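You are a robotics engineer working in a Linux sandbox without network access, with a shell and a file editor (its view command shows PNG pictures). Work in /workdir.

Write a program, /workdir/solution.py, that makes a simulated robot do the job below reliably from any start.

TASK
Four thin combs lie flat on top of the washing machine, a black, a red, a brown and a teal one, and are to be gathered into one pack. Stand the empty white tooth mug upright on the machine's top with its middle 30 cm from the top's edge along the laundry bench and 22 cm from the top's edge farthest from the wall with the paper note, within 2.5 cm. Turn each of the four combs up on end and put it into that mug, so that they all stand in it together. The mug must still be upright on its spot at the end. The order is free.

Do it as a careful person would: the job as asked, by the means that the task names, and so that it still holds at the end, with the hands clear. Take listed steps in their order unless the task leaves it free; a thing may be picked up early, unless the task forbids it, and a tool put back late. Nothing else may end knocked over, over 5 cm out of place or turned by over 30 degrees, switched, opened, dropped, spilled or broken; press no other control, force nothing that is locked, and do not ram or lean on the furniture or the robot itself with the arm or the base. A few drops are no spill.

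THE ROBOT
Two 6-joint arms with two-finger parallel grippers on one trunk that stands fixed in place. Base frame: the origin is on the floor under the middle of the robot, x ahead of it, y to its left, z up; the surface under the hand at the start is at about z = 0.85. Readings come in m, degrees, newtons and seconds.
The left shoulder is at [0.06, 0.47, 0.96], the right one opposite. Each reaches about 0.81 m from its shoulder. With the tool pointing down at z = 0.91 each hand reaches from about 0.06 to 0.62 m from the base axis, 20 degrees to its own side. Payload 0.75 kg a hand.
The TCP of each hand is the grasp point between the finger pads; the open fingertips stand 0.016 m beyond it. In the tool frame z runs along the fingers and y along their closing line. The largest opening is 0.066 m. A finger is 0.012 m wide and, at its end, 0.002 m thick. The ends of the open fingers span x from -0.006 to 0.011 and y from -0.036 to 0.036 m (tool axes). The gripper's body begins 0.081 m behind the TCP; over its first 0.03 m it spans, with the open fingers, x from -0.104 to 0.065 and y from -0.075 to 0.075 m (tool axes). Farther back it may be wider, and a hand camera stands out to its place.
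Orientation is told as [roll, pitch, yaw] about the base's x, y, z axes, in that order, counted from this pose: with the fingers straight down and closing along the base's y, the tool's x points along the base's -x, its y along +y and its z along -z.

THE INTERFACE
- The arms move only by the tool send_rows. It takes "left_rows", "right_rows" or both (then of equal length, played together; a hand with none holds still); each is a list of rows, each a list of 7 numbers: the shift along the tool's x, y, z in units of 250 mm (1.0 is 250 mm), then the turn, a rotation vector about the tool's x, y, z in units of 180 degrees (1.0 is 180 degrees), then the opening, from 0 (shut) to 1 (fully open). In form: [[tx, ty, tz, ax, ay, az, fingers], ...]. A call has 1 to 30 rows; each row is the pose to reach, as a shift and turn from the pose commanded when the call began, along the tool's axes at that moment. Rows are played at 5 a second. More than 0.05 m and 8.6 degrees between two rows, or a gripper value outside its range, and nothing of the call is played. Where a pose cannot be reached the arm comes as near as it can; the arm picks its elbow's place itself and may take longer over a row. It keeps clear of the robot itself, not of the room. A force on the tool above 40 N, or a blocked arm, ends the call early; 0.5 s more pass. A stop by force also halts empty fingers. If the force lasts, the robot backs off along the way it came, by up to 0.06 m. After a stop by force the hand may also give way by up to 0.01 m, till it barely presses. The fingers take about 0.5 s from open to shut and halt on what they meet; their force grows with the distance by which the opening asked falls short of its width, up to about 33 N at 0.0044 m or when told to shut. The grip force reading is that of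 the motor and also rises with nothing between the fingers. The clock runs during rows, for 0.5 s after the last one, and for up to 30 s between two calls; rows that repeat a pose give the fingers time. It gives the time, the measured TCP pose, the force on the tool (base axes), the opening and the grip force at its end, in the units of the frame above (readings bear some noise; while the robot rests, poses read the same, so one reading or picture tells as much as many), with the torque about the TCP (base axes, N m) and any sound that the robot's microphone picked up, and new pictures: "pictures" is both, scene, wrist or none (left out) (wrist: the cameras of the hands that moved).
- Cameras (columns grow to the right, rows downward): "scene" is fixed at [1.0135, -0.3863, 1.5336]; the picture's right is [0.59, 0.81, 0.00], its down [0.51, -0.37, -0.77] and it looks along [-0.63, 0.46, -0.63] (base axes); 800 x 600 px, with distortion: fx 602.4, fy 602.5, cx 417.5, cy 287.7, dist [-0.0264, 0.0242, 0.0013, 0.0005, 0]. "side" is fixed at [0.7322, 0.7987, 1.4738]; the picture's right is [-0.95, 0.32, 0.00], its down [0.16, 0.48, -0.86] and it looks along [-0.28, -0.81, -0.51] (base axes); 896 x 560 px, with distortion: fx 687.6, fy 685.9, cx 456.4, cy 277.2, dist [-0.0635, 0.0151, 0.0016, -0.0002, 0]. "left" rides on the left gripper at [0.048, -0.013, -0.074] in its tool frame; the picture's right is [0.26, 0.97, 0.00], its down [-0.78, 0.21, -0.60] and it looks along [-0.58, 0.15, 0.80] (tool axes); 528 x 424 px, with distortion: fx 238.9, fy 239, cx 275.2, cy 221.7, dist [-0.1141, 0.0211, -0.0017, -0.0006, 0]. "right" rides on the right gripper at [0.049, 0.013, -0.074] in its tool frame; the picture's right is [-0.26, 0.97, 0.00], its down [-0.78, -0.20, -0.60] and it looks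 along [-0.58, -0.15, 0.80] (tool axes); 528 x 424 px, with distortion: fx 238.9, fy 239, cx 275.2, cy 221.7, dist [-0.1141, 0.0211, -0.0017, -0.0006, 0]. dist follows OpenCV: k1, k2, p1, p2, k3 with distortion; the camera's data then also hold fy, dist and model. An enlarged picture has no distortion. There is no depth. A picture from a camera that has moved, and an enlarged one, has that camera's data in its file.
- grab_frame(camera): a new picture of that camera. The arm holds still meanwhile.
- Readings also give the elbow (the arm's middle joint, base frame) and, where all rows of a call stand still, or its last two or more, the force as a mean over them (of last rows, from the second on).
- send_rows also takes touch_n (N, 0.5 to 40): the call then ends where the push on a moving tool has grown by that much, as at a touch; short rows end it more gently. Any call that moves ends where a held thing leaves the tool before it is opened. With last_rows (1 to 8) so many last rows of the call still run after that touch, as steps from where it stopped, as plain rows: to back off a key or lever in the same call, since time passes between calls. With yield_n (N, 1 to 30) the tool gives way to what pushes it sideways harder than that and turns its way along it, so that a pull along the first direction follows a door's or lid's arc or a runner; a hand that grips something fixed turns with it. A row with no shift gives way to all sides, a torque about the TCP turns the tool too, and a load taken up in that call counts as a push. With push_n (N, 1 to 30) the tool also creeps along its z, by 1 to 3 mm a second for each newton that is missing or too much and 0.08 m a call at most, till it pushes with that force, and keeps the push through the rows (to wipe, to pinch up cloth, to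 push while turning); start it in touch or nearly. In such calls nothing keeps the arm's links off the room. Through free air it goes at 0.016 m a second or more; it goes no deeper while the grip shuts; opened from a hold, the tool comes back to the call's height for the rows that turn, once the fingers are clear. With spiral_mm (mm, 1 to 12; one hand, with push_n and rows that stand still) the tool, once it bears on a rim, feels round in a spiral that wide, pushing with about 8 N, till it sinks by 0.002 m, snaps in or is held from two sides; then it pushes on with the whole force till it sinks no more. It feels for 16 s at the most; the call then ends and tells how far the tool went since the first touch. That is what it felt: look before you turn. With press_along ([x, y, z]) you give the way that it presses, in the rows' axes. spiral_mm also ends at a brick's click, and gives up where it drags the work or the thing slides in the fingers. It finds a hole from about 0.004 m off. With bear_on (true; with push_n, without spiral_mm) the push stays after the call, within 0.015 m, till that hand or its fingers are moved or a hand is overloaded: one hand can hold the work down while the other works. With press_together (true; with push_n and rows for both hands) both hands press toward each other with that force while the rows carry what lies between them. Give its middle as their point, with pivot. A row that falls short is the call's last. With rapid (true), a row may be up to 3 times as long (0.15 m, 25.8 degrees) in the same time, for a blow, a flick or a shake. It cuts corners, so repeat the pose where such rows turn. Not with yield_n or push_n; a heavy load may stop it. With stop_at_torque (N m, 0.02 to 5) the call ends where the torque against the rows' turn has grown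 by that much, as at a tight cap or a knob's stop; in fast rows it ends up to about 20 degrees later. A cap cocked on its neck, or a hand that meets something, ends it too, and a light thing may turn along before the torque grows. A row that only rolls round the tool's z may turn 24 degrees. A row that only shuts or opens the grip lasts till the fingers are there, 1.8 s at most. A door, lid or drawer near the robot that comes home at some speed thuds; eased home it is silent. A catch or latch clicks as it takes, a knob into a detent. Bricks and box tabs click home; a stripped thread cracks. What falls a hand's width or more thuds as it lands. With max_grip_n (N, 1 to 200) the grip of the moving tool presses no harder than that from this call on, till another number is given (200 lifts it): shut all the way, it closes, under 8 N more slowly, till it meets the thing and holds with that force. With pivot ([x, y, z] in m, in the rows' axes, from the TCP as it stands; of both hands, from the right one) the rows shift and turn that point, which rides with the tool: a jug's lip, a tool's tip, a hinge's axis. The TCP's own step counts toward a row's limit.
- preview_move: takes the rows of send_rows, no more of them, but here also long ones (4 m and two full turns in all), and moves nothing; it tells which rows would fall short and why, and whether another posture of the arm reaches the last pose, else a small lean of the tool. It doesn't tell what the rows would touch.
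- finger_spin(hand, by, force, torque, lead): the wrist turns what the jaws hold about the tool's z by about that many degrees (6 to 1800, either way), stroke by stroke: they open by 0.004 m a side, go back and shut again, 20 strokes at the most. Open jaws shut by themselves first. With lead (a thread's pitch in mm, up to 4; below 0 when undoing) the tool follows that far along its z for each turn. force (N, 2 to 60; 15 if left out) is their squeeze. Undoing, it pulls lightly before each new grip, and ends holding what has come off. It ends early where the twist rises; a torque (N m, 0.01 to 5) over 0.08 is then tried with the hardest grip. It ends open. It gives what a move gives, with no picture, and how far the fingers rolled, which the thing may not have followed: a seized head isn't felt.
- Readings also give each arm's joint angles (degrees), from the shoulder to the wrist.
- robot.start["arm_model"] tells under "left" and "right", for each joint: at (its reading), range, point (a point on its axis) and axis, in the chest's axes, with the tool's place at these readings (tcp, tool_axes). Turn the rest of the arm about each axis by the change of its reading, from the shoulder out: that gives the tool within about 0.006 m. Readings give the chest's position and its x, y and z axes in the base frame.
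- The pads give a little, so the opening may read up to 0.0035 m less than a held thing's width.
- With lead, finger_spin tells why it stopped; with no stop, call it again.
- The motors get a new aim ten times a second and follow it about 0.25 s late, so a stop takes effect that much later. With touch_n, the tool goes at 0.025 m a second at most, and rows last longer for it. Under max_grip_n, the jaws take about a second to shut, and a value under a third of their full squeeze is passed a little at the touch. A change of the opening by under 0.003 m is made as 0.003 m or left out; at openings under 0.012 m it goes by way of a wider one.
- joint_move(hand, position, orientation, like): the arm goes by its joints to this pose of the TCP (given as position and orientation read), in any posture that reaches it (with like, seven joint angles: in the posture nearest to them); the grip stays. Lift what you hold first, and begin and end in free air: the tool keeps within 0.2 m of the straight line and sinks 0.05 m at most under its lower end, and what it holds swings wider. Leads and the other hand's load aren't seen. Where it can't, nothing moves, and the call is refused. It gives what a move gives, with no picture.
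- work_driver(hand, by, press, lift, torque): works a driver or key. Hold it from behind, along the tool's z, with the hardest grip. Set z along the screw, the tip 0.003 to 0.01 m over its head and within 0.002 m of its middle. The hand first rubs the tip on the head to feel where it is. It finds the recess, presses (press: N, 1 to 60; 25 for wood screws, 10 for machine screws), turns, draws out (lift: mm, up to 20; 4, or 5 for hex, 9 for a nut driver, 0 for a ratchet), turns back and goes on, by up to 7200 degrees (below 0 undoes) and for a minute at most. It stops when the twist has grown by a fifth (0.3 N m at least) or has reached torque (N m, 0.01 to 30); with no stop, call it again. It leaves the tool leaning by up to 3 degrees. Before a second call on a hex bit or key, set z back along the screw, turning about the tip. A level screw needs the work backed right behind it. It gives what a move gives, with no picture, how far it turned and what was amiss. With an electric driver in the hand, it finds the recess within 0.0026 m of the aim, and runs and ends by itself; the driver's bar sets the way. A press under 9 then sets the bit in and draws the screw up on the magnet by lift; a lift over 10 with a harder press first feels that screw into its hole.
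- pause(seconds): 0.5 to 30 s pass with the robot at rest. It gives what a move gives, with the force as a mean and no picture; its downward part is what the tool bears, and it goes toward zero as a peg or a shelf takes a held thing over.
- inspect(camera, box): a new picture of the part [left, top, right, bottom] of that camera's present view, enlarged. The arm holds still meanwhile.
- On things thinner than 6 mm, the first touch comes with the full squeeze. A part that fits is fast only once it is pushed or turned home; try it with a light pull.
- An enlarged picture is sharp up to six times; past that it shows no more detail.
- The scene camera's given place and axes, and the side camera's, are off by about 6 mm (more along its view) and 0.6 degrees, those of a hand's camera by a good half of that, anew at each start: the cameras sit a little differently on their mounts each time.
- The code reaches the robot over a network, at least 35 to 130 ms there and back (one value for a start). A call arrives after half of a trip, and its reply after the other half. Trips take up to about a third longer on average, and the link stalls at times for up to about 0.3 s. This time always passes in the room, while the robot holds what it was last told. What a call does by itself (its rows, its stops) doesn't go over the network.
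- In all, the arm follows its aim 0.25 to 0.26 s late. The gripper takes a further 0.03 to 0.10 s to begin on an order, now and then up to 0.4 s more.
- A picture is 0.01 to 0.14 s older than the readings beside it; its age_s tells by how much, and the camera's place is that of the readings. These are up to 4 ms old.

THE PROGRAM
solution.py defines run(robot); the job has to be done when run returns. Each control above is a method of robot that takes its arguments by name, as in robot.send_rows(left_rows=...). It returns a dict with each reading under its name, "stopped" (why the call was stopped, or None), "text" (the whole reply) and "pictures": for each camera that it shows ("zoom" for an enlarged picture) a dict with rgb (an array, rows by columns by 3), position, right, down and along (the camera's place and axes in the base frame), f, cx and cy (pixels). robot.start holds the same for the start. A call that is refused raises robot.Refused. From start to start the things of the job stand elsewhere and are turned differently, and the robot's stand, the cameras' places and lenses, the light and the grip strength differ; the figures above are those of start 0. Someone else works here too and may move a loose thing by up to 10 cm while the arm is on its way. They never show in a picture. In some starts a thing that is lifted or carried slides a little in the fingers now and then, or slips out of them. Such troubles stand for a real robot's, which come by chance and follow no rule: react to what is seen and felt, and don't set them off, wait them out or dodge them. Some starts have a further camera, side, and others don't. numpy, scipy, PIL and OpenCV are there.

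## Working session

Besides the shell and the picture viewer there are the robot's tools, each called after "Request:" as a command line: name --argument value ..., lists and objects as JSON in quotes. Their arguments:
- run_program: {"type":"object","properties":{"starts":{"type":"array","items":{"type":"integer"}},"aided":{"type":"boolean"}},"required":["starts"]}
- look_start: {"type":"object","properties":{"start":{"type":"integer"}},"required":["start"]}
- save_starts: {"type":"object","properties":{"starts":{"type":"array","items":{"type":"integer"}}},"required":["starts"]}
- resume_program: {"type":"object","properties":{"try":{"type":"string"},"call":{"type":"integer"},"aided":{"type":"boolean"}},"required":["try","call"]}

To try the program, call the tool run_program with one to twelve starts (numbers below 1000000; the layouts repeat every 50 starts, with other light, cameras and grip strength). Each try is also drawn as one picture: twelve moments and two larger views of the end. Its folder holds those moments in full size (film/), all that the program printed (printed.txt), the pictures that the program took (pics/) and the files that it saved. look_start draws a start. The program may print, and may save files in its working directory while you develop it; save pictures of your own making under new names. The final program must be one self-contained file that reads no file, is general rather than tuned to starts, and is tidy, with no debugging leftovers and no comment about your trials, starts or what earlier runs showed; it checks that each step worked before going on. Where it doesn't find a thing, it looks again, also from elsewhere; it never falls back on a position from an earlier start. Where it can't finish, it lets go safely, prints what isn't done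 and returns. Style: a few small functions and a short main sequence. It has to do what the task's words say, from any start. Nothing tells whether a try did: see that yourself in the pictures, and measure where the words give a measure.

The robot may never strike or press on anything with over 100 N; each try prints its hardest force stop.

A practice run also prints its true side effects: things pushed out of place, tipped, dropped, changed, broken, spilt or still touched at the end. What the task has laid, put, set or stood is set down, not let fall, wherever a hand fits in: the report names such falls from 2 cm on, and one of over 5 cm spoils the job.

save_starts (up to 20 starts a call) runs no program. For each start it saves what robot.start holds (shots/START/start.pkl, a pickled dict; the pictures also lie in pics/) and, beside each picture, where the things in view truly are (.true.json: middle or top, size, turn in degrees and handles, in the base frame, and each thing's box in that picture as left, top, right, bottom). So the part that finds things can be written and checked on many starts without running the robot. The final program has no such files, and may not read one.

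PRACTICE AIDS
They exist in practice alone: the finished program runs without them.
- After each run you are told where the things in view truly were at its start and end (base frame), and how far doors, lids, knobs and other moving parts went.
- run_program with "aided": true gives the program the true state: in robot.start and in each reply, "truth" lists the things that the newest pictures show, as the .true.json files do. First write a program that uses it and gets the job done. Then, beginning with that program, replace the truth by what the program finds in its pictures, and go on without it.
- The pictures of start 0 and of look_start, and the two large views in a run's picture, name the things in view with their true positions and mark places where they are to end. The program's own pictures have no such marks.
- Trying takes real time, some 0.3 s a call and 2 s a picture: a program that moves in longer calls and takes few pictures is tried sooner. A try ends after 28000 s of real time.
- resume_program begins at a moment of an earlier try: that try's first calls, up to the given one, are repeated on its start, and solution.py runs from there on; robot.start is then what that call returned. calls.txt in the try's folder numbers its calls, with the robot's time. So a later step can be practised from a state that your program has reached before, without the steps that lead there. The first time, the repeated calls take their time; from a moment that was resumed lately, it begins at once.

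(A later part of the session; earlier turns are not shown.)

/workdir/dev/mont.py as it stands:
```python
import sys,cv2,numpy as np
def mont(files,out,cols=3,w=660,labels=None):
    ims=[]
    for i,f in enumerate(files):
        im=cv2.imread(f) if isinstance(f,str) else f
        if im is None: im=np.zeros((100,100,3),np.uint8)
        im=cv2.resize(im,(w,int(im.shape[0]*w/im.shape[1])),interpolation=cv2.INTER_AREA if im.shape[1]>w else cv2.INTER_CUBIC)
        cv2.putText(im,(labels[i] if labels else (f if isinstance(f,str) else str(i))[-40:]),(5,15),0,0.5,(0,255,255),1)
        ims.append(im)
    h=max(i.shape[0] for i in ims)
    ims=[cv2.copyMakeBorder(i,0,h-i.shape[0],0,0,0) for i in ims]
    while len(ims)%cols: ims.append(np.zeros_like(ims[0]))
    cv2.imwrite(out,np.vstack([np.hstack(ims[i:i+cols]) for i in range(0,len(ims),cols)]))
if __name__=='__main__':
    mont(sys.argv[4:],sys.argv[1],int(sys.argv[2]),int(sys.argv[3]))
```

```bash
cd /workdir && cat dev/p_vision.py
```

```text
# ---------------------------------------------------------------- seeing

TOP_Z, TOP_SIZE, TOP_ROUNDING = 0.85, 0.60, 0.011
MUG_HEIGHT, MUG_RADIUS, MUG_FOOT = 0.095, 0.0355, 0.029
RIM_HEIGHT = 0.098
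COMB_HALF = np.array([0.083, 0.017, 0.002])
TEETH_HALF, TEETH_INSET = 0.0013, 0.0004
COLOURS = ("black", "red", "brown", "teal")
FINGER = np.array([[0.0136, 0.0151, -0.012], [0.009, 0, 0.016], [-0.0013, 0, 0.016], [-0.0114, 0.0026, -0.012]])


def grid(*ranges):
    return np.stack(np.meshgrid(*ranges, indexing="ij"), -1)


COMB_BODY = grid(np.linspace(-0.075, 0.075, 16), np.linspace(-0.012, 0.012, 7), [0]).reshape(-1, 3)
Comb = namedtuple("Comb", "match colour middle heading")


def unit(vectors):
    return vectors / (np.linalg.norm(vectors, axis=-1, keepdims=True) + 1e-9)


def sample(image, pixels):
    """The image at these pixels; NaN outside it."""
    flat = np.float32(pixels).reshape(-1, 2)
    rows = np.resize(flat, (len(flat) // 1024 + 1, 1024, 2))
    values = cv2.remap(image, rows, None, cv2.INTER_LINEAR, borderValue=[np.nan] * 4)
    return values.reshape(rows.size // 2, -1)[:len(flat)].reshape(pixels.shape[:-1] + image.shape[2:])


def strokes(start, end, count):
    """A line cut into so many short strokes."""
    points = np.linspace(start, end, count + 1)
    return np.stack([points[:-1], points[1:]], 1)


class View:
    """A picture together with its camera."""

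    def __init__(self, picture, around=(0.55, 0)):
        self.place = np.array(picture["position"], float)
        self.axes = Rotation.from_matrix(np.transpose([picture[k] for k in ("right", "down", "along")])).as_matrix()
        self.focus = np.array([picture["f"], picture.get("fy", picture["f"])])
        self.centre = np.array([picture["cx"], picture["cy"]])
        self.dist = picture.get("dist", np.zeros(5))
        rgb = cv2.GaussianBlur(np.float32(picture["rgb"]), (0, 0), 0.7)
        steps = np.linspace(-0.2, 0.2, 60)
        top = sample(rgb, self.pixels(grid(around[0] + steps, around[1] + steps, [TOP_Z]).reshape(-1, 3)))
        self.rgb = rgb / np.median(top[top.min(1) >= 0.65 * np.nanpercentile(top.min(1), 95)], 0)
        self.white = self.rgb.min(2)

    def pixels(self, points):
        local = (points - self.place) @ self.axes
        x, y = np.moveaxis(np.clip(local[..., :2] / np.maximum(local[..., 2:], 1e-3), -2, 2), -1, 0)
        k1, k2, p1, p2, k3 = self.dist
        r2 = x * x + y * y
        gain = 1 + r2 * (k1 + r2 * (k2 + r2 * k3)) + 2 * (p1 * y + p2 * x)
        return np.stack([x * gain + p2 * r2, y * gain + p1 * r2], -1) * self.focus + self.centre

    def hide(self, points):
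        """Leave out what lies behind the hull of these points."""
        cv2.fillConvexPoly(self.white, cv2.convexHull(np.int32(self.pixels(points))), np.nan)

    def normals(self, outline):
        """The strokes' middles in the picture, and the way to their right."""
        ends = self.pixels(outline)
        return ends.mean(-2), unit(ends[..., 1, ::-1] - ends[..., 0, ::-1]) * [-1, 1]


def moved(points, pivot, change):
    """Points after a shift and a turn about the pivot, given as six numbers."""
    return (points - pivot) @ turned(change[3:]).T + pivot + change[:3]


def snap(view, image, outline, pivot, spread, change, reaches):
    """Refine the change that lays an outline, bright to its right, on the image's edges.

    Returns the change and the share of the strokes that found an edge."""
    for reach in reaches:
        middles, normals = view.normals(moved(outline, pivot, change))
        offsets = np.arange(-reach - 1, reach + 1.1, 0.25)
        profiles = sample(image, middles[:, None] + offsets[:, None] * normals[:, None])
        slopes = np.nan_to_num(profiles[:, 8:] - profiles[:, :-8])
        peaks = slopes.max(1, keepdims=True)
        weights = np.maximum(slopes - 0.8 * peaks, 0) + 1e-9
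        edges = middles + normals * (weights @ offsets[4:-4] / weights.sum(1))[:, None]
        trust = np.clip(peaks[:, 0] / 0.1 - 0.3, 0, 1)

        def misses(change):
            return ((view.normals(moved(outline, pivot, change))[0] - edges) * normals).sum(1)

        def residuals(change):
            miss = misses(change) / (0.25 * reach)
            return np.r_[trust * np.sign(miss) * np.sqrt(np.log1p(miss ** 2)), 0.7 * change / spread]

        change = least_squares(residuals, change, x_scale=spread, method="lm").x
    return change, np.mean(trust * (abs(misses(change)) < 1.2))


def find_corner(view):
    """Roughly, the top's corner between the bench and the edge farthest from the wall."""
    cell = 0.002
    xs, ys = np.arange(0.1, 1.15, cell), np.arange(0.55, -0.55, -cell)
    flat = np.clip(sample(view.white, view.pixels(grid(xs, ys, [TOP_Z])[:, :, 0])), 0.6, 1)
    size = round(TOP_SIZE / cell)
    sides = []
    for image in (flat, flat.T):
        step = np.nan_to_num(np.tanh((np.roll(image, -3, 0) - np.roll(image, 3, 0)) / 0.15))
        step = cv2.blur(step, (size, 7), anchor=(0, 3), borderType=cv2.BORDER_CONSTANT)
        sides.append(step[:-size] - 0.5 * step[size:])
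    total = sides[0][:, :len(ys) - size] + sides[1][:, :len(xs) - size].T
    i, j = np.unravel_index(np.argmax(total), total.shape)
    return np.array([xs[i], ys[j], TOP_Z])


def align(view, corner, start, shift=0.03, turn=0.5):
    """Correct a camera, off by about this shift and turn, so that the top's rounded edges fit the corner."""
    ends = corner + TOP_SIZE * np.array([[0, 0, 0], [1, 0, 0], [1, -1, 0], [0, -1, 0], [0, 0, 0]])
    outline = []
    for a, b in zip(ends, ends[1:]):
        inward = np.cross(unit(b - a), UP)
        elevation = np.arctan2(view.place[2] - TOP_Z, (view.place - a) @ inward)
        outline += [strokes(a, b, 40)[2:-2] + inward * TOP_ROUNDING * max(1.1 - np.tan(elevation / 2), 0.1)]
    spread = np.r_[shift, shift, 0.004, np.radians([turn] * 3)]
    change, share = snap(view, np.clip(view.white, 0.75, 1), np.vstack(outline), view.place, spread,
                         np.r_[start - corner, 0, 0, 0], (max(8, 6 * turn), 8, 5, 3, 3))
    back = turned(change[3:]).T
    view.place, view.axes = view.place - back @ change[:3], back @ view.axes
    return share


def grain(view, blur):
    """Each pixel's edge direction as a vector of twice its angle; zero on plain or mottled ground."""
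    grey = np.log(view.rgb.mean(2) + 0.15)
    gx, gy = cv2.Sobel(grey, -1, 1, 0) / 8, cv2.Sobel(grey, -1, 0, 1) / 8
    tensor = cv2.GaussianBlur(np.dstack([gx * gx - gy * gy, 2 * gx * gy, gx * gx + gy * gy]), (0, 0), blur)
    return tensor[..., :2] / (tensor[..., 2:] + 0.008 ** 2)


def mug_match(view, feet, blur):
    """How well an upright mug on each of these spots lies on the view's edges, from -1 to 1."""
    toward = unit((view.place - feet) * [1, 1, 0])[:, None, None]
    turns = np.radians(np.r_[strokes(0, 360, 24), strokes(-75, 75, 6), [[-90, -90]] * 5, [[90, 90]] * 5])[..., None]
    levels = np.r_[np.ones((24, 2)), np.zeros((6, 2)), strokes(0, 0.8, 5), strokes(0, 0.8, 5)][..., None]
    outward = np.cos(turns) * toward + np.sin(turns) * np.cross(UP, toward)
    outline = feet[:, None, None] + outward * (MUG_FOOT + levels * (MUG_RADIUS - MUG_FOOT)) + UP * levels * MUG_HEIGHT
    middles, normals = view.normals(outline)
    doubled = np.stack([normals[..., 0] ** 2 - normals[..., 1] ** 2, 2 * normals.prod(-1)], -1)
    return np.nan_to_num(sample(grain(view, blur), middles) * doubled).sum(-1).mean(-1)


def find_mug(views, middle, reach):
    """The middle of the mug's foot within reach of a spot, and how well it shows."""
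    for cell, blur in ((0.004, 1.5), (0.001, 1.2)):
        steps = np.arange(-reach, reach + 1e-6, cell)
        feet = middle + grid(steps, steps, [0]).reshape(-1, 3)
        match = np.mean([mug_match(view, feet, blur) for view in views], 0)
        middle, reach = feet[np.argmax(match)], 0.005
    return middle, match.max()


def find_rim(view, middle, reach):
    """The same for a close view from above, by the bright rim round the mug's dim inside."""
    ring = np.array([along(heading) for heading in range(0, 360, 6)])
    for cell in (0.002, 0.0005):
        steps = np.arange(-reach, reach + 1e-6, cell)
        shifts = grid(steps, steps, np.linspace(-0.012, 0.012, 7)).reshape(-1, 3)
        inner, rim, outer = (sample(view.white, view.pixels(middle + shifts[:, None] + RIM_HEIGHT * UP + radius * ring))
                             for radius in MUG_RADIUS + np.array([-0.0033, 0, 0.0033]))
        ridge = (np.tanh((rim - inner) / 0.15) + 0.5 * np.tanh((rim - outer) / 0.15)) * np.clip(5 * rim - 3, 0, 1)
        match = np.nan_to_num(ridge).mean(1) - 200 * shifts[:, 2] ** 2
        middle, reach = middle + shifts[np.argmax(match)] * [1, 1, 0], 0.003
    return middle, match.max()


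def colour_at(view, points, darkness=0.3):
    """Which of the combs' colours the darker of these points have, if any."""
    colours = np.nan_to_num(sample(view.rgb, view.pixels(points)), nan=1)
    red, green, blue = np.median(colours[colours.min(1) <= np.percentile(colours.min(1), 60)], 0)
    dark = 1 - min(red, green, blue)
    if dark < darkness:
        return None
    if red - green > min(0.28 * dark, 0.95 * green):
        return "red"
    if green - red > min(0.15 * dark, 0.8 * red):
        return "teal"
    return "brown" if red - blue > 0.06 * dark else "black"


def comb_spots(view, corner):
    """Comb-shaped dark patches on the top, the clearest first."""
    cell = 0.002
    steps = np.arange(-0.42, 0.42, cell)
    middle = corner + [TOP_SIZE / 2, -TOP_SIZE / 2, 2 * COMB_HALF[2]]
    offsets = grid(steps, steps, [0])[:, :, 0]
    flat = sample(np.minimum(view.white, 1), view.pixels(middle + offsets))
    long, wide = np.int32(COMB_HALF[:2] / cell)
    spots = []
    for heading in range(0, 180, 3):
        places = offsets @ euler("z", heading).T
        image = sample(flat, (places[..., 1::-1] - steps[0]) / cell)
        match = 0
        for axis, half, blur, weight in ((0, long, (2 * wide, 1), 0.15), (1, wide, (1, 2 * long), 0.35)):
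            step = np.nan_to_num(np.tanh((np.roll(image, -2, axis) - np.roll(image, 2, axis)) / 0.25))
            step = cv2.blur(step, blur)
            match = match + weight * (np.roll(step, -half, axis) - np.roll(step, half, axis))
        match[(abs(places).max(2) > TOP_SIZE / 2 - 0.008) | (match < cv2.dilate(match, np.ones((15, 15))))] = 0
        spots += [(match[i, j], middle + places[i, j], heading) for i, j in np.argwhere(match > 0.42)]
    kept = []
    for match, place, heading in sorted(spots, key=lambda spot: -spot[0]):
        body = place + COMB_BODY @ euler("z", heading).T
        if all(gap(body, other.middle).min() > 0.015 for other in kept):
            kept.append(Comb(match, colour_at(view, body), place, heading))
    return kept


def comb_outline(view, middle, axes, spine=0):
    """The silhouette of a comb that has its spine on the left (1) or right (-1), or on no known side."""
    ends = COMB_HALF * np.array([[-1, -1, 0], [1, -1, 0], [1, 1, 0], [-1, 1, 0], [-1, -1, 0]])
    outline = []
    for a, b, count in zip(ends, ends[1:], (20, 14, 20, 14)):
        side = strokes(a, b, count)[1:-1]
        teeth = (side[..., 1].mean(1, keepdims=True) * spine < 0.006)
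        facing = ((view.place - middle) @ axes - a) @ np.cross(b - a, UP) > 0
        side[..., 2] = np.where(teeth, TEETH_HALF, COMB_HALF[2] - 0.0003) * (-1 if facing else 1)
        side[..., 0] *= 1 - teeth * TEETH_INSET / COMB_HALF[0]
        outline.append(side)
    return middle + np.vstack(outline) @ axes.T


def search(view, outline, pivot, spread):
    """Roughly, the change that lays an outline on the edges of something dark."""
    random = np.random.default_rng(0)
    change, cover = np.zeros(6), np.diag(spread ** 2)
    for reach in (9, 8, 7, 6, 5, 4, 3, 3):
        tries = random.multivariate_normal(change, cover, 2500)
        points = np.einsum("tij,nej->tnei", Rotation.from_rotvec(tries[:, 3:]).as_matrix(), outline - pivot)
        middles, normals = view.normals(points + (pivot + tries[:, :3])[:, None, None])
        steps = sample(view.white, middles + reach * normals) - sample(view.white, middles - reach * normals)
        match = np.nan_to_num(np.tanh(steps / 0.3)).mean(1) - 0.008 * ((tries / spread) ** 2).sum(1)
        best = tries[np.argsort(-match)[:40]]
        change, cover = best.mean(0), 2 * np.cov(best.T)
    return change


def fit_comb(view, middle, axes, pivot, spread):
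    """The pose of a comb that lies about there, and the share of its outline that shows.

    The spread tells how far it may be shifted and turned about the pivot. A stronger edge can be
    mistaken for the comb's near end, so an unclear fit is tried again without that end."""
    whole, fits = comb_outline(view, middle, axes), []
    for outline, favour in ((whole[::2], 0), (whole[:-12:2], 0.03)):
        change = search(view, outline, pivot, spread)
        rough = moved(middle, pivot, change), turned(change[3:]) @ axes
        lines = rough[0] + grid(np.linspace(-0.075, 0, 90), [0.011, -0.011], [0.002])[:, :, 0] @ rough[1].T
        left, right = np.nanmean(abs(np.diff(sample(view.rgb, view.pixels(lines)), axis=0)), axis=(0, 2))
        outline = (comb_outline(view, *rough, 1 if left < right else -1) - rough[0]) @ turned(change[3:]) + middle
        change, share = snap(view, view.white, outline, pivot, spread, change, (5, 3, 2, 2))
        fits.append((share + favour, (moved(middle, pivot, change), turned(change[3:]) @ axes, share)))
        if share > 0.95:
            break
    return max(fits, key=lambda fit: fit[0])[1]


def find_fingers(view, p, R, opening):
    """How far a hand's camera sees its empty fingers from where they are, and the share of their outline that shows."""
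    finger = np.vstack([strokes(a, b, n) for a, b, n in zip(FINGER, FINGER[1:], (10, 4, 10))]) + [0, opening / 2, 0]
    outline = p + np.vstack([finger, finger[:, ::-1] * [1, -1, 1]]) @ R.T
    spread = np.r_[[0.004] * 3, [1e-4] * 3]
    change, share = snap(view, view.white, outline, p, spread, search(view, outline, p, spread), (5, 3, 2))
    return change[:3], share


def bare_beside(view, middle, axes, at):
    """The width of bare top, up to 2 cm, to the left and to the right of a lying comb at this point of its length."""
    across = COMB_HALF[1] + np.arange(0.003, 0.0195, 0.001)
    strips = [grid(at + np.linspace(-0.01, 0.01, 11), side * across, [-COMB_HALF[2]])[:, :, 0] for side in (1, -1)]
    bare = (sample(view.white, view.pixels(middle + strips @ axes.T)) > 0.25).all(1)
    return 0.003 + 0.001 * bare.cumprod(1).sum(1)
```

```bash
cd /workdir && cat dev/p_motion.py; cat dev/build.sh; cat dev/dbg.py
```

```text
"""Stand the tooth mug on its spot on the washing machine and put the four combs into it."""
from collections import namedtuple
from itertools import product

import cv2
import numpy as np
from scipy.optimize import least_squares
from scipy.spatial.transform import Rotation

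UP = np.array([0.0, 0.0, 1.0])
TOOL_DOWN = np.diag([-1.0, 1.0, -1.0])
TOOL_AHEAD = np.array([[0.0, 0.0, 1.0], [0.0, 1.0, 0.0], [-1.0, 0.0, 0.0]])
MAX_OPENING = 0.066
LOW_Z, SAFE_Z = 0.98, 1.07


class Setback(Exception):
    """A step did not work; the job goes on from a fresh look."""


def turned(rotvec):
    return cv2.Rodrigues(np.asarray(rotvec, float))[0]


def euler(axes, *angles):
    """Turns in degrees about the named axes, each carried along by the ones before."""
    matrix = np.eye(3)
    for axis, angle in zip(axes, angles):
        matrix = matrix @ turned(np.eye(3)["xyz".index(axis)] * np.radians(angle))
    return matrix


def rotvec(matrix):
    return Rotation.from_matrix(matrix).as_rotvec()


def along(heading):
    return euler("z", heading)[:, 0]


def bearing(vector):
    return np.degrees(np.arctan2(vector[1], vector[0]))


def gap(a, b):
    """Distance seen from above."""
    return np.linalg.norm((a - b)[..., :2], axis=-1)


def tool_axes(heading, tilt, rolled=False):
    """Fingers swung from straight down by tilt toward heading; rolled puts the camera on top."""
    return euler("zy", heading, -tilt) @ TOOL_DOWN @ euler("z", 180 * rolled)


def between(a, b, t):
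    """The pose at this share of the straight way from pose a to pose b."""
    return a[0] + t * (b[0] - a[0]), a[1] @ turned(t * rotvec(a[1].T @ b[1]))


# ---------------------------------------------------------------- moving

class Arm:
    """One arm, moved by its joints with their friction lag fed forward."""

    def __init__(self, robot, hand):
        self.robot, self.hand = robot, hand
        self.side = 1 if hand == "left" else -1
        model = robot.start["arm_model"][hand]
        points = np.array(model["point"] + [model["tcp"]])[[1, 3, 5, 7]]
        self.shoulder = points[0] + robot.start["chest position"]
        self.links = np.linalg.norm(np.diff(points, axis=0), axis=1)
        self.lag = np.array([[-0.12, -1.6, -0.57, -0.15, -0.35, -0.2], [0.12, -0.73, 0.41, 0.15, 0.25, 0.2]])
        self.opening, self.trail = MAX_OPENING, []
        self.mount, self.mount_trust = np.zeros(3), 0.7
        self.read(robot.start)
        self.command = self.p, self.R

    def read(self, reply):
        self.p = np.array(reply[self.hand + "_position"])
        self.R = euler("zyx", *reply[self.hand + "_orientation"][::-1]) @ TOOL_DOWN
        self.width, self.posture = reply[self.hand + "_gripper_width"], reply[self.hand + "_joint angles"]
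        self.q = self.joints(self.p, self.R)

    def joints(self, p, R):
        """Azimuth, upper arm's elevation, elbow's bend and the three wrist angles."""
        upper, fore, hand = self.links
        wrist = p - hand * R[:, 2] - self.shoulder
        far = min(np.linalg.norm(wrist), upper + fore - 1e-4)
        rise = np.degrees(np.arctan2(wrist[2], np.hypot(*wrist[:2]))
                          + np.arccos((far ** 2 + upper ** 2 - fore ** 2) / (2 * far * upper)))
        bend = np.degrees(np.arccos((far ** 2 - upper ** 2 - fore ** 2) / (2 * upper * fore)))
        rest = euler("zy", bearing(wrist), bend - rise).T @ R @ TOOL_AHEAD.T
        hand = np.arctan2(rest[1, 0], -rest[2, 0]), np.arccos(rest[0, 0]), np.arctan2(rest[0, 1], rest[0, 2])
        return np.r_[bearing(wrist), rise, bend, np.degrees(hand)]

    def pose(self, q):
        upper, fore = euler("zy", q[0], -q[1]), euler("zy", q[0], q[2] - q[1])
        R = fore @ euler("xyx", *q[3:]) @ TOOL_AHEAD
        return self.shoulder + np.c_[upper[:, 0], fore[:, 0], R[:, 2]] @ self.links, R

    def slack(self, p, R):
        """Degrees that the pose lies inside the joints' comfortable range."""
        q = self.joints(p, R)
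        return min(q[2] - 16, 140 - q[2], 130 - abs(q[3]), q[4] - 8, 122 - q[4], 172 - abs(q[5]))

    def above(self, p, R, height=SAFE_Z):
        """The place at this height over p, or as near to it as the arm comfortably gets."""
        outward = along(bearing(p - R[:, 2] * self.links[2] - self.shoulder))
        places = [np.r_[p[:2], height] + shift * outward for shift in sorted(np.arange(-0.14, 0.1, 0.02), key=abs)]
        return max(places, key=lambda place: min(self.slack(place, R), 8))

    def anchor(self):
        """Command the present pose outright, since rows count from the commanded one and that is in doubt.

        The shoulder sags a degree more after a joint move than after rows."""
        self.command = self.p, self.R
        p, R = self.pose(self.q + [0, 1, 0, 0, 0, 0])
        angles = Rotation.from_matrix(R @ TOOL_DOWN).as_euler("xyz", degrees=True)
        self.read(self.robot.joint_move(hand=self.hand, position=p.tolist(), orientation=angles.tolist(),
                                        like=self.posture))

    def play(self, poses, opening):
        p0, R0 = self.command
        rows = [[*map(float, R0.T @ (p - p0) / 0.25), *map(float, rotvec(R0.T @ R) / np.pi),
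                 float(opening / MAX_OPENING)] for p, R in poses]
        reply = self.robot.send_rows(**{self.hand + "_rows": rows}, pictures="none")
        self.read(reply)
        self.opening, self.command = opening, poses[-1]
        astray = (np.linalg.norm(self.p - self.command[0]) > 0.04
                  or np.linalg.norm(rotvec(self.R.T @ self.command[1])) > 0.12)
        if reply["stopped"]:
            self.command = self.p, self.R
        elif astray or "out of reach" in reply["text"]:
            self.anchor()
        if reply["stopped"] or astray:
            raise Setback(f"the {self.hand} arm did not get there: {reply['stopped'] or 'it fell short'}")

    def sag(self, q, rising):
        """The part of the joints' lag that grows with the weight on the shoulder and on the forearm's roll."""
        p, R = self.pose(q)
        weight = p - 0.1 * R[:, 2] - self.shoulder
        twist = np.cross(R[:, 2], UP) @ euler("zy", q[0], q[2] - q[1])[:, 0]
        return np.array([0, weight @ along(q[0]) * (4.8 if rising else 1.9), 0, 0.66 * twist, 0, 0])

    def move(self, p, R, step=0.015, opening=None, straight=True):
        """Go to a pose, straight or joint by joint, in rows of this step."""
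        def on_way(t):
            if straight:
                return self.joints(*between((self.p, self.R), (p, R), t))
            return self.q + t * (self.joints(p, R) - self.q)

        fine = [self.pose(on_way(t)) for t in np.linspace(0, 1, 17)]
        count = max(max(np.linalg.norm(b[0] - a[0]) / step, np.linalg.norm(rotvec(a[1].T @ b[1])) / 0.1)
                    for a, b in zip(fine, fine[1:]))
        path = np.array([on_way(t) for t in np.linspace(0, 1, int(16 * count) + 2)])
        rate = np.gradient(path, axis=0) * (len(path) - 1)
        way = (rate > 0).astype(int)
        lag = self.lag[way, range(6)] + [self.sag(q, rising) for q, rising in zip(path, way[:, 1])]
        aims = path + np.where(abs(rate) > 0.04, lag, self.joints(*self.command) - self.q)
        if self.trail:
            self.trail.append((self.p, self.R, straight))
        for first in range(0, len(aims), 30):
            self.play([self.pose(q) for q in aims[first:first + 30]], self.opening if opening is None else opening)
        self.lag[way[-1], range(6)] += 0.25 * np.clip(path[-1] - self.q, -0.8, 0.8) * (abs(rate[-1]) > 0.5)

    def swing(self, p, R, opening=None):
        """A long move through free air."""
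        self.move(p, R, 0.03, opening, straight=False)

    def settle(self, p, R):
        """Go straight to a pose, and make up for what is missing of it."""
        for _ in range(3):
            self.move(p, R)
            if np.linalg.norm(self.p - p) < 0.003:
                return

    def touch_down(self, p, R, doubt=0.014):
        """Come down on p from above, and end bearing lightly on whatever holds the hand up near it."""
        self.move(p + doubt * UP, R)
        heights = []
        while p[2] - 0.018 < self.p[2] < self.command[0][2] + 0.02:
            self.play([(self.command[0] - 0.0025 * UP, self.command[1])], self.opening)
            heights.append(self.p[2])
            patience = 3 if self.p[2] < p[2] + 0.008 else 5
            if len(heights) >= patience and heights[-patience] - heights[-1] < 0.0014:
                break
        self.play([(self.command[0] + 0.003 * UP, self.command[1])], self.opening)

    def take(self, thinnest, thickest):
        """Shut the fingers, and from then on remember the way back."""
        self.trail = [(self.p, self.R, True)]
        self.play([self.command] * 3, 0)
        if not thinnest < self.width < thickest:
            raise Setback(f"the {self.hand} fingers shut to {1000 * self.width:.0f} mm")

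    def release(self, opening):
        self.play([self.command] * 3, opening)
        self.trail = []

    def put_back(self):
        """Carry the held thing back the way it came, and set it down."""
        origin, axes, _ = self.trail[0]
        while len(self.trail) > 1:
            *earlier, (p, R, straight) = self.trail
            if gap(p, origin) > 0.005 or p[2] > origin[2] + 0.01:
                self.move(p, R, straight=straight)
            self.trail = earlier
        self.touch_down(origin, axes)
        self.release(min(self.width + 0.02, MAX_OPENING))

    def park(self):
        """Put back what is still held, rise, and get out of the cameras' way."""
        if self.trail and self.width > 0.001:
            self.put_back()
        self.trail = []
        rest = np.array([0.17, 0.25 * self.side, 1.12])
        if self.p[2] < LOW_Z:
            self.move(self.p + 0.03 * UP, self.R)
        if self.p[2] < SAFE_Z - 0.02:
            self.move(self.above(self.p, self.R), self.R)
        if np.linalg.norm(self.p - rest) > 0.03:
            self.swing(rest, tool_axes(-60 * self.side, 15), MAX_OPENING)
            if np.linalg.norm(self.p - rest) > 0.015:
                self.anchor()

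    def look(self, around):
        """The hand camera's view, with the camera's place corrected by where it has seen the empty fingers."""
        view = View(self.robot.grab_frame(camera=self.hand)["pictures"][self.hand], around)
        if not self.trail and self.mount_trust < 0.95:
            shift, share = find_fingers(view, self.p, self.R, self.width)
            if share > self.mount_trust:
                self.mount, self.mount_trust = -shift @ self.R, share
        view.place += self.R @ self.mount
        return view
cd /workdir/dev; cat p_motion.py p_vision.py p_task.py > ../solution.py; [ "$1" = dbg ] && cat dbg.py >> ../solution.py; python -c "import ast;ast.parse(open('/workdir/solution.py').read())"; wc -l ../solution.py


# ======== development only
import pickle, sys, traceback
np.set_printoptions(precision=3, suppress=True, linewidth=200)
LOG = []; NOW = {}
def mm(v): return np.round(np.asarray(v) * 1000, 1)
def caller():
    f = sys._getframe(2); names = []
    while f and len(names) < 3:
        if not f.f_code.co_name.startswith(('_', '<', 'dbg')): names.append(f.f_code.co_name)
        f = f.f_back
    return '<'.join(n for n in names if n not in ('step', 'run', 'attempt'))
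def wrap(owner, name, after):
    old = owner[name] if isinstance(owner, dict) else getattr(owner, name)
    def dbg(*a, **k):
        out = old(*a, **k); after(out, *a, **k); return out
    owner.__setitem__(name, dbg) if isinstance(owner, dict) else setattr(owner, name, dbg)
def _moved(out, arm, p, R, *a, **k):
    r = NOW['r']; h = arm.hand
    print(f"  . {caller()} {h[0]} t{r['time_s']:.0f}", arm.p, 'e', mm(arm.p - p), np.round(np.degrees(rotvec(arm.R @ R.T)), 1), 'F', r[h + '_ft_force'], 'w', arm.width, 'sl %.0f' % arm.slack(p, R))
wrap(Arm, 'move', _moved)
_anchor = Arm.anchor
def dbg_anchor(arm):
    p, R, t = arm.p, arm.R, NOW['r']['time_s']; _anchor(arm)
    big = True
    print('  ANCHOR' if big else '  . anchor', caller(), arm.hand[0], 'dt %.1f' % (NOW['r']['time_s'] - t), 'moved', mm(arm.p - p), np.round(np.degrees(rotvec(arm.R @ R.T)), 1))
Arm.anchor = dbg_anchor
MOVES = []
_play = Arm.play
def dbg_play(arm, poses, opening):
    e = dict(tag=caller(), hand=arm.hand, q0=arm.q, c0=arm.joints(*arm.command), aims=np.array([arm.joints(*p) for p in poses]), lag=arm.lag.copy(), w=arm.width); MOVES.append(e)
    try: return _play(arm, poses, opening)
    finally: e.update(q=arm.q, t=NOW['r']['time_s'], ang=NOW['r'][arm.hand + '_joint angles'], p=arm.p, F=NOW['r'][arm.hand + '_ft_force'][2])
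Arm.play = dbg_play
wrap(Arm, 'take', lambda out, arm, *a: print('  take', arm.width, NOW['r'][arm.hand + '_finger_force']))
def _td(out, arm, p, R, *a): print('  touch', caller(), 'at %+.1f' % (1000 * (arm.p[2] - p[2])), 'side', mm(arm.p - p)[:2], 'z', [float(round(1000 * (e['p'][2] - p[2]), 1)) for e in MOVES[-12:] if 'touch_down' in e['tag']], 'Fz', [e['F'] for e in MOVES[-3:]])
wrap(Arm, 'touch_down', _td)
wrap(globals(), 'bare_beside', lambda out, *a: out.min() < 0.019 and print('  bare', mm(out), 'pic', len(LOG) - 1))
def _fit(out, view, middle, axes, pivot, spread):
    print('  fit', caller(), 'share %.2f' % out[2], 'shift', mm(out[0] - middle), 'rot', np.round(np.degrees(rotvec(axes.T @ out[1])), 1), 'pic', len(LOG) - 1)
    LOG[-1]['fit'] = (middle, axes, pivot, spread, out)
wrap(globals(), 'fit_comb', _fit)
def _rim(out, view, middle, reach):
    print('  rim', caller(), 'match %.2f' % out[1], 'shift', mm(out[0] - middle), 'pic', len(LOG) - 1); LOG[-1]['rim'] = (middle, reach, out)
wrap(globals(), 'find_rim', _rim)
wrap(globals(), 'find_fingers', lambda out, view, p, R, w: print('  fingers', caller(), 'share %.2f' % out[1], mm(out[0] @ R)))
def _look(view, arm, around):
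    pic = LOG[-1]['r']['pictures'][arm.hand]; pic['position'] = view.place.copy()
wrap(Arm, 'look', _look)
def _survey(out, J):
    print(f"SURVEY t{NOW['r']['time_s']:.0f} spot", J.spot[:2], 'mug', None if J.mug is None else mm((J.mug - J.spot)[:2]), [f'{c.colour} {c.match:.2f} {c.middle[0]:.3f},{c.middle[1]:.3f} {c.heading:.0f}' for c in J.combs], sorted(J.inside), 'pic', len(LOG) - 1)
    tr = [t for e in LOG[-2:] for t in e['r'].get('truth', []) if t['name'] in ('comb', 'tooth mug')]
    if tr: print('   true', sorted({f"{t['name'][-4:]} {t['centre']} y{t['yaw']:.0f} t{t['tilt']:.0f} f{t['foot_top_z'][0]}" for t in tr}))
wrap(Job, 'survey', _survey)
_pinch = Job.pinch
def dbg_pinch(J, plan):
    print('PINCH', plan.comb.colour, plan.arm.hand, 'heading %.0f tilt %d merit %.0f' % (plan.heading, plan.tilt, plan.merit), 'direct' if plan.direct else 'relay'); return _pinch(J, plan)
Job.pinch = dbg_pinch
_release = Arm.release
def dbg_release(arm, opening):
    if sys._getframe(1).f_code.co_name == 'stand_comb':
        arm.look(NOW['J'].spot); LOG[-1]['bottom'] = {k: sys._getframe(1).f_locals[k] for k in ('foot', 'held')}
    return _release(arm, opening)
Arm.release = dbg_release
class Spy:
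    def __init__(self, robot): self._r = robot; NOW['r'] = robot.start
    def __getattr__(self, name):
        a = getattr(self._r, name)
        if name not in ('send_rows', 'grab_frame', 'inspect', 'pause', 'joint_move'): return a
        def call(**k):
            r = a(**k); NOW['r'] = {**NOW['r'], **r}
            if r.get('stopped'): print('  STOPPED', r['stopped'])
            if 'out of reach' in r['text']: print('  SHORT', caller(), [l for l in r['text'].split('\n') if 'out of reach' in l])
            if 'sound' in r['text'] or 'heard' in r['text']: print('  SOUND', [l for l in r['text'].split('\n') if 'sound' in l or 'heard' in l])
            if r.get('pictures'):
                J = NOW.get('J'); pics = {c: dict(p, rgb=cv2.imencode('.jpg', p['rgb'], [1, 97])[1]) for c, p in r['pictures'].items()}
                LOG.append(dict(tag=caller(), r=dict(NOW['r'], pictures=pics), job=J and {k: getattr(J, k, None) for k in ('mug', 'spot', 'bias', 'heading')}, inside=J and set(J.inside), filled=J and J.filled))
            return r
        return call
wrap(Job, '__init__', lambda out, J, r: NOW.__setitem__('J', J))
_run = run
def run(robot):
    try: _run(Spy(robot))
    finally: pickle.dump(LOG, open('log.pkl', 'wb')); pickle.dump(MOVES, open('moves.pkl', 'wb')); print('\n' * 3 + ' ' * 2600)
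```

```bash
cd /workdir && ls runs/031_start5316 runs/031_start5316/pics | head -100; cat runs/031_start5316/printed.txt; echo; cat runs/031_start5210/printed.txt; ls runs/031_start5210/pics; cat dev/show.py; cat dev/lib.py; cat dev/t_col4.py
```

```text
runs/031_start5316:
calls.txt
film
film.png
pics
printed.txt
solution.py

runs/031_start5316/pics:
000_left.json
000_left.png
000_right.json
000_right.png
000_scene.json
000_scene.png
000_side.json
000_side.png
004_scene.json
004_scene.png
005_side.json
005_side.png
008_left.json
008_left.png
010_left.json
010_left.png
031_scene.json
031_scene.png
032_side.json
032_side.png
036_right.json
036_right.png
040_scene.json
040_scene.png
041_side.json
041_side.png
045_right.json
045_right.png
049_scene.json
049_scene.png
050_side.json
050_side.png
054_right.json
054_right.png
058_scene.json
058_scene.png
059_side.json
059_side.png
063_right.json
063_right.png
067_scene.json
067_scene.png
068_side.json
068_side.png
072_right.json
072_right.png
076_scene.json
076_scene.png
077_side.json
077_side.png
081_right.json
081_right.png
085_scene.json
085_scene.png
086_side.json
086_side.png
089_right.json
089_right.png
091_right.json
091_right.png
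107_scene.json
107_scene.png
108_side.json
108_side.png
111_left.json
111_left.png
117_left.json
117_left.png
119_left.json
119_left.png
137_left.json
137_left.png
139_left.json
139_left.png
146_left.json
146_left.png
150_scene.json
150_scene.png
151_side.json
151_side.png
154_left.json
154_left.png
156_left.json
156_left.png
175_left.json
175_left.png
178_left.json
178_left.png
185_left.json
185_left.png
187_scene.json
Looking again, as the mug is not where it was seen.
Looking again, as the mug is not where it was seen.
Looking again, as the mug is not where it was seen.
Looking again, as the mug is not where it was seen.
Looking again, as the mug is not where it was seen.
Looking again, as the mug is not where it was seen.
Looking again, as the brown comb is not where it was seen.
The four combs stand in the mug on its spot.

Looking again, as the red comb is not seen in the mug.
Looking again, as no comb is found that an arm gets at.
Looking again, as no comb is found that an arm gets at.
Looking again, as no comb is found that an arm gets at.
Looking again, as no comb is found that an arm gets at.
Looking again, as no comb is found that an arm gets at.
Looking again, as no comb is found that an arm gets at.
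Looking again, as no comb is found that an arm gets at.
Looking again, as no comb is found that an arm gets at.
Looking again, as no comb is found that an arm gets at.
Looking again, as no comb is found that an arm gets at.
Looking again, as no comb is found that an arm gets at.
Looking again, as no comb is found that an arm gets at.
Looking again, as no comb is found that an arm gets at.
Looking again, as no comb is found that an arm gets at.
Not done: the red comb is not in the mug
000_left.json
000_left.png
000_right.json
000_right.png
000_scene.json
000_scene.png
000_side.json
000_side.png
004_scene.json
004_scene.png
005_side.json
005_side.png
008_left.json
008_left.png
010_left.json
010_left.png
029_scene.json
029_scene.png
030_side.json
030_side.png
034_left.json
034_left.png
041_left.json
041_left.png
043_left.json
043_left.png
063_left.json
063_left.png
065_left.json
065_left.png
073_left.json
073_left.png
078_scene.json
078_scene.png
079_side.json
079_side.png
083_right.json
083_right.png
085_right.json
085_right.png
115_scene.json
115_scene.png
116_side.json
116_side.png
119_left.json
119_left.png
122_left.json
122_left.png
141_left.json
141_left.png
143_left.json
143_left.png
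150_left.json
150_left.png
152_scene.json
152_scene.png
153_side.json
153_side.png
156_right.json
156_right.png
159_right.json
159_right.png
188_scene.json
188_scene.png
189_side.json
189_side.png
192_left.json
192_left.png
194_left.json
194_left.png
212_left.json
212_left.png
214_left.json
214_left.png
220_left.json
220_left.png
224_scene.json
224_scene.png
225_side.json
225_side.png
228_left.json
228_left.png
230_left.json
230_left.png
265_scene.json
265_scene.png
266_side.json
266_side.png
269_left.json
269_left.png
271_left.json
271_left.png
288_left.json
288_left.png
290_left.json
290_left.png
297_left.json
297_left.png
301_scene.json
301_scene.png
302_side.json
302_side.png
304_left.json
304_left.png
307_right.json
307_right.png
312_left.json
312_left.png
315_scene.json
315_scene.png
316_side.json
316_side.png
318_left.json
318_left.png
321_right.json
321_right.png
325_left.json
325_left.png
329_scene.json
329_scene.png
330_side.json
330_side.png
332_left.json
332_left.png
335_right.json
335_right.png
339_left.json
339_left.png
343_scene.json
343_scene.png
344_side.json
344_side.png
346_left.json
346_left.png
349_right.json
349_right.png
353_left.json
353_left.png
357_scene.json
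357_scene.png
358_side.json
358_side.png
360_left.json
360_left.png
363_right.json
363_right.png
367_left.json
367_left.png
371_scene.json
371_scene.png
372_side.json
372_side.png
374_left.json
374_left.png
377_right.json
377_right.png
381_left.json
381_left.png
385_scene.json
385_scene.png
386_side.json
386_side.png
388_left.json
388_left.png
391_right.json
391_right.png
395_left.json
395_left.png
398_scene.json
398_scene.png
399_side.json
399_side.png
401_left.json
401_left.png
404_right.json
404_right.png
408_left.json
408_left.png
411_scene.json
411_scene.png
412_side.json
412_side.png
414_left.json
414_left.png
417_right.json
417_right.png
421_left.json
421_left.png
424_scene.json
424_scene.png
425_side.json
425_side.png
427_left.json
427_left.png
430_right.json
430_right.png
434_left.json
434_left.png
437_scene.json
437_scene.png
438_side.json
438_side.png
440_left.json
440_left.png
443_right.json
443_right.png
447_left.json
447_left.png
450_scene.json
450_scene.png
451_side.json
451_side.png
453_left.json
453_left.png
456_right.json
456_right.png
460_left.json
460_left.png
463_scene.json
463_scene.png
464_side.json
464_side.png
466_left.json
466_left.png
469_right.json
469_right.png
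473_left.json
473_left.png
476_scene.json
476_scene.png
477_side.json
477_side.png
479_left.json
479_left.png
482_right.json
482_right.png
486_left.json
486_left.png
489_scene.json
489_scene.png
490_side.json
490_side.png
492_left.json
492_left.png
495_right.json
495_right.png
499_left.json
499_left.png
from lib import *
def entry(e):
    cam,p=list(e['r']['pictures'].items())[0]; p=dict(p,rgb=cv2.imdecode(p['rgb'],1)); J=e['job']
    return View(p,J['spot']) if J and J['spot'] is not None and cam in('left','right') else View(p)
def overlay(e,k=1):
    v=entry(e); im=bgr(v,k)
    if 'fit' in e:
        m,a,pv,sp,out=e['fit']; draw(v,im,comb_outline(v,m,a)[::2],(255,0,255),k); draw(v,im,comb_outline(v,*out[:2])[::2],(0,255,0),k)
    if 'rim' in e:
        a=np.radians(strokes(0,360,48))[::2]; draw(v,im,e['rim'][2][0]+np.stack([np.cos(a)*MUG_RADIUS,np.sin(a)*MUG_RADIUS,a*0+RIM_HEIGHT],-1),(0,255,0),k)
    return im
def logof(d): return pickle.load(open(f'/workdir/runs/{d}/log.pkl','rb'))
if __name__=='__main__':
    ims=[];labs=[]
    for a in sys.argv[1:]:
        d,idx=a.split(':'); L=logof(d)
        for i in idx.split(','): ims.append(overlay(L[int(i)],2)); labs.append(f'{d} {i} {L[int(i)]["tag"][:20]}')
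    mont(ims,'/workdir/view/a.png',min(len(ims),3),600 if len(ims)>2 else 800,labs)
import sys,os
sys.path.insert(0,'/workdir/dev')
from scipy.ndimage import maximum_filter1d
for f in ('p_motion','p_vision','p_task'):
    if os.path.exists(f'/workdir/dev/{f}.py'): exec(compile(open(f'/workdir/dev/{f}.py').read(),f,'exec'))
import geo,pickle,time
from mont import mont
np.set_printoptions(precision=3,suppress=True,linewidth=170)
def camoff(p,things):
    "offset (true - nominal on the plane) from the combs' boxes"
    e=[]
    for t in things:
        if t['name']=='comb' and 'box' in t:
            uv=geo.project(p,geo.corners(t)); b=np.r_[uv.min(0),uv.max(0)]; B=np.array(t['box'],float); dd=B-b
            if abs(dd[2]-dd[0])<4 and abs(dd[3]-dd[1])<4:
                q=geo.onplane(p,[(B[:2]+B[2:])/2-0.5,(b[:2]+b[2:])/2],0.852); e.append(q[0]-q[1])
    return np.median(e,0) if e else np.full(3,np.nan)
def aligned(s):
    d,tr=geo.load(s); top,cs,m=geo.alltruth(tr); C=np.array(top['top'])+[-0.34,0.19,0]; V={}
    for cam in('scene','side'):
        v=View(d['pictures'][cam]); align(v,C,find_corner(v)); V[cam]=v
    return d,C,V,cs,m
def draw(v,im,outline,col=(0,255,0),k=1):
    for a,b in v.pixels(outline).reshape(-1,2,2): cv2.line(im,tuple(np.int32(((a+.5)*k-.5)*16)),tuple(np.int32(((b+.5)*k-.5)*16)),col,1,cv2.LINE_AA,4)
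def bgr(v,k=1): return cv2.resize(np.uint8(np.clip(v.rgb[...,::-1]*200,0,255)),None,fx=k,fy=k,interpolation=cv2.INTER_CUBIC)
from lib import *
from multiprocessing import Pool
def one(s):
    d,tr=geo.load(s); top,cs,m=geo.alltruth(tr); C=np.array(top['top'])+[-0.34,0.19,0]; out=[]
    for cam in ('scene','side'):
        if cam not in d['pictures']: continue
        v=View(d['pictures'][cam]); align(v,C,find_corner(v))
        for c in comb_spots(v,C):
            for n,t in zip(('teal','brown','red','black'),cs):
                if c.match>0.66 and gap(c.middle,np.array(t['centre']))<0.02: out.append((s,cam,n,c.colour))
    return out
if __name__=='__main__':
    cv2.setNumThreads(1); R=sum(Pool(2).map(one,range(50)),[]); print(len(R),[r for r in R if r[2]!=r[3]])
```

```bash
cd /workdir/dev && cat mont.py; python - <<'E'
import cv2
from mont import mont
d='/workdir/runs/031_start5316/pics/'
names=['004_scene','008_left','010_left','031_scene','032_side','036_right','045_right','081_right','089_right']
mont([cv2.imread(d+n+'.png') for n in names],'/workdir/view/a.png',3,560,names)
d='/workdir/runs/031_start5210/pics/'
names=['290_left','297_left','301_scene','302_side','312_left','325_left']
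mont([cv2.imread(d+n+'.png') for n in names],'/workdir/view/b.png',3,600,names)
E
```

```text
import sys,cv2,numpy as np
def mont(files,out,cols=3,w=660,labels=None):
    ims=[]
    for i,f in enumerate(files):
        im=cv2.imread(f) if isinstance(f,str) else f
        if im is None: im=np.zeros((100,100,3),np.uint8)
        im=cv2.resize(im,(w,int(im.shape[0]*w/im.shape[1])),interpolation=cv2.INTER_AREA if im.shape[1]>w else cv2.INTER_CUBIC)
        cv2.putText(im,(labels[i] if labels else (f if isinstance(f,str) else str(i))[-40:]),(5,15),0,0.5,(0,255,255),1)
        ims.append(im)
    h=max(i.shape[0] for i in ims)
    ims=[cv2.copyMakeBorder(i,0,h-i.shape[0],0,0,0) for i in ims]
    while len(ims)%cols: ims.append(np.zeros_like(ims[0]))
    cv2.imwrite(out,np.vstack([np.hstack(ims[i:i+cols]) for i in range(0,len(ims),cols)]))
if __name__=='__main__':
    mont(sys.argv[4:],sys.argv[1],int(sys.argv[2]),int(sys.argv[3]))
```

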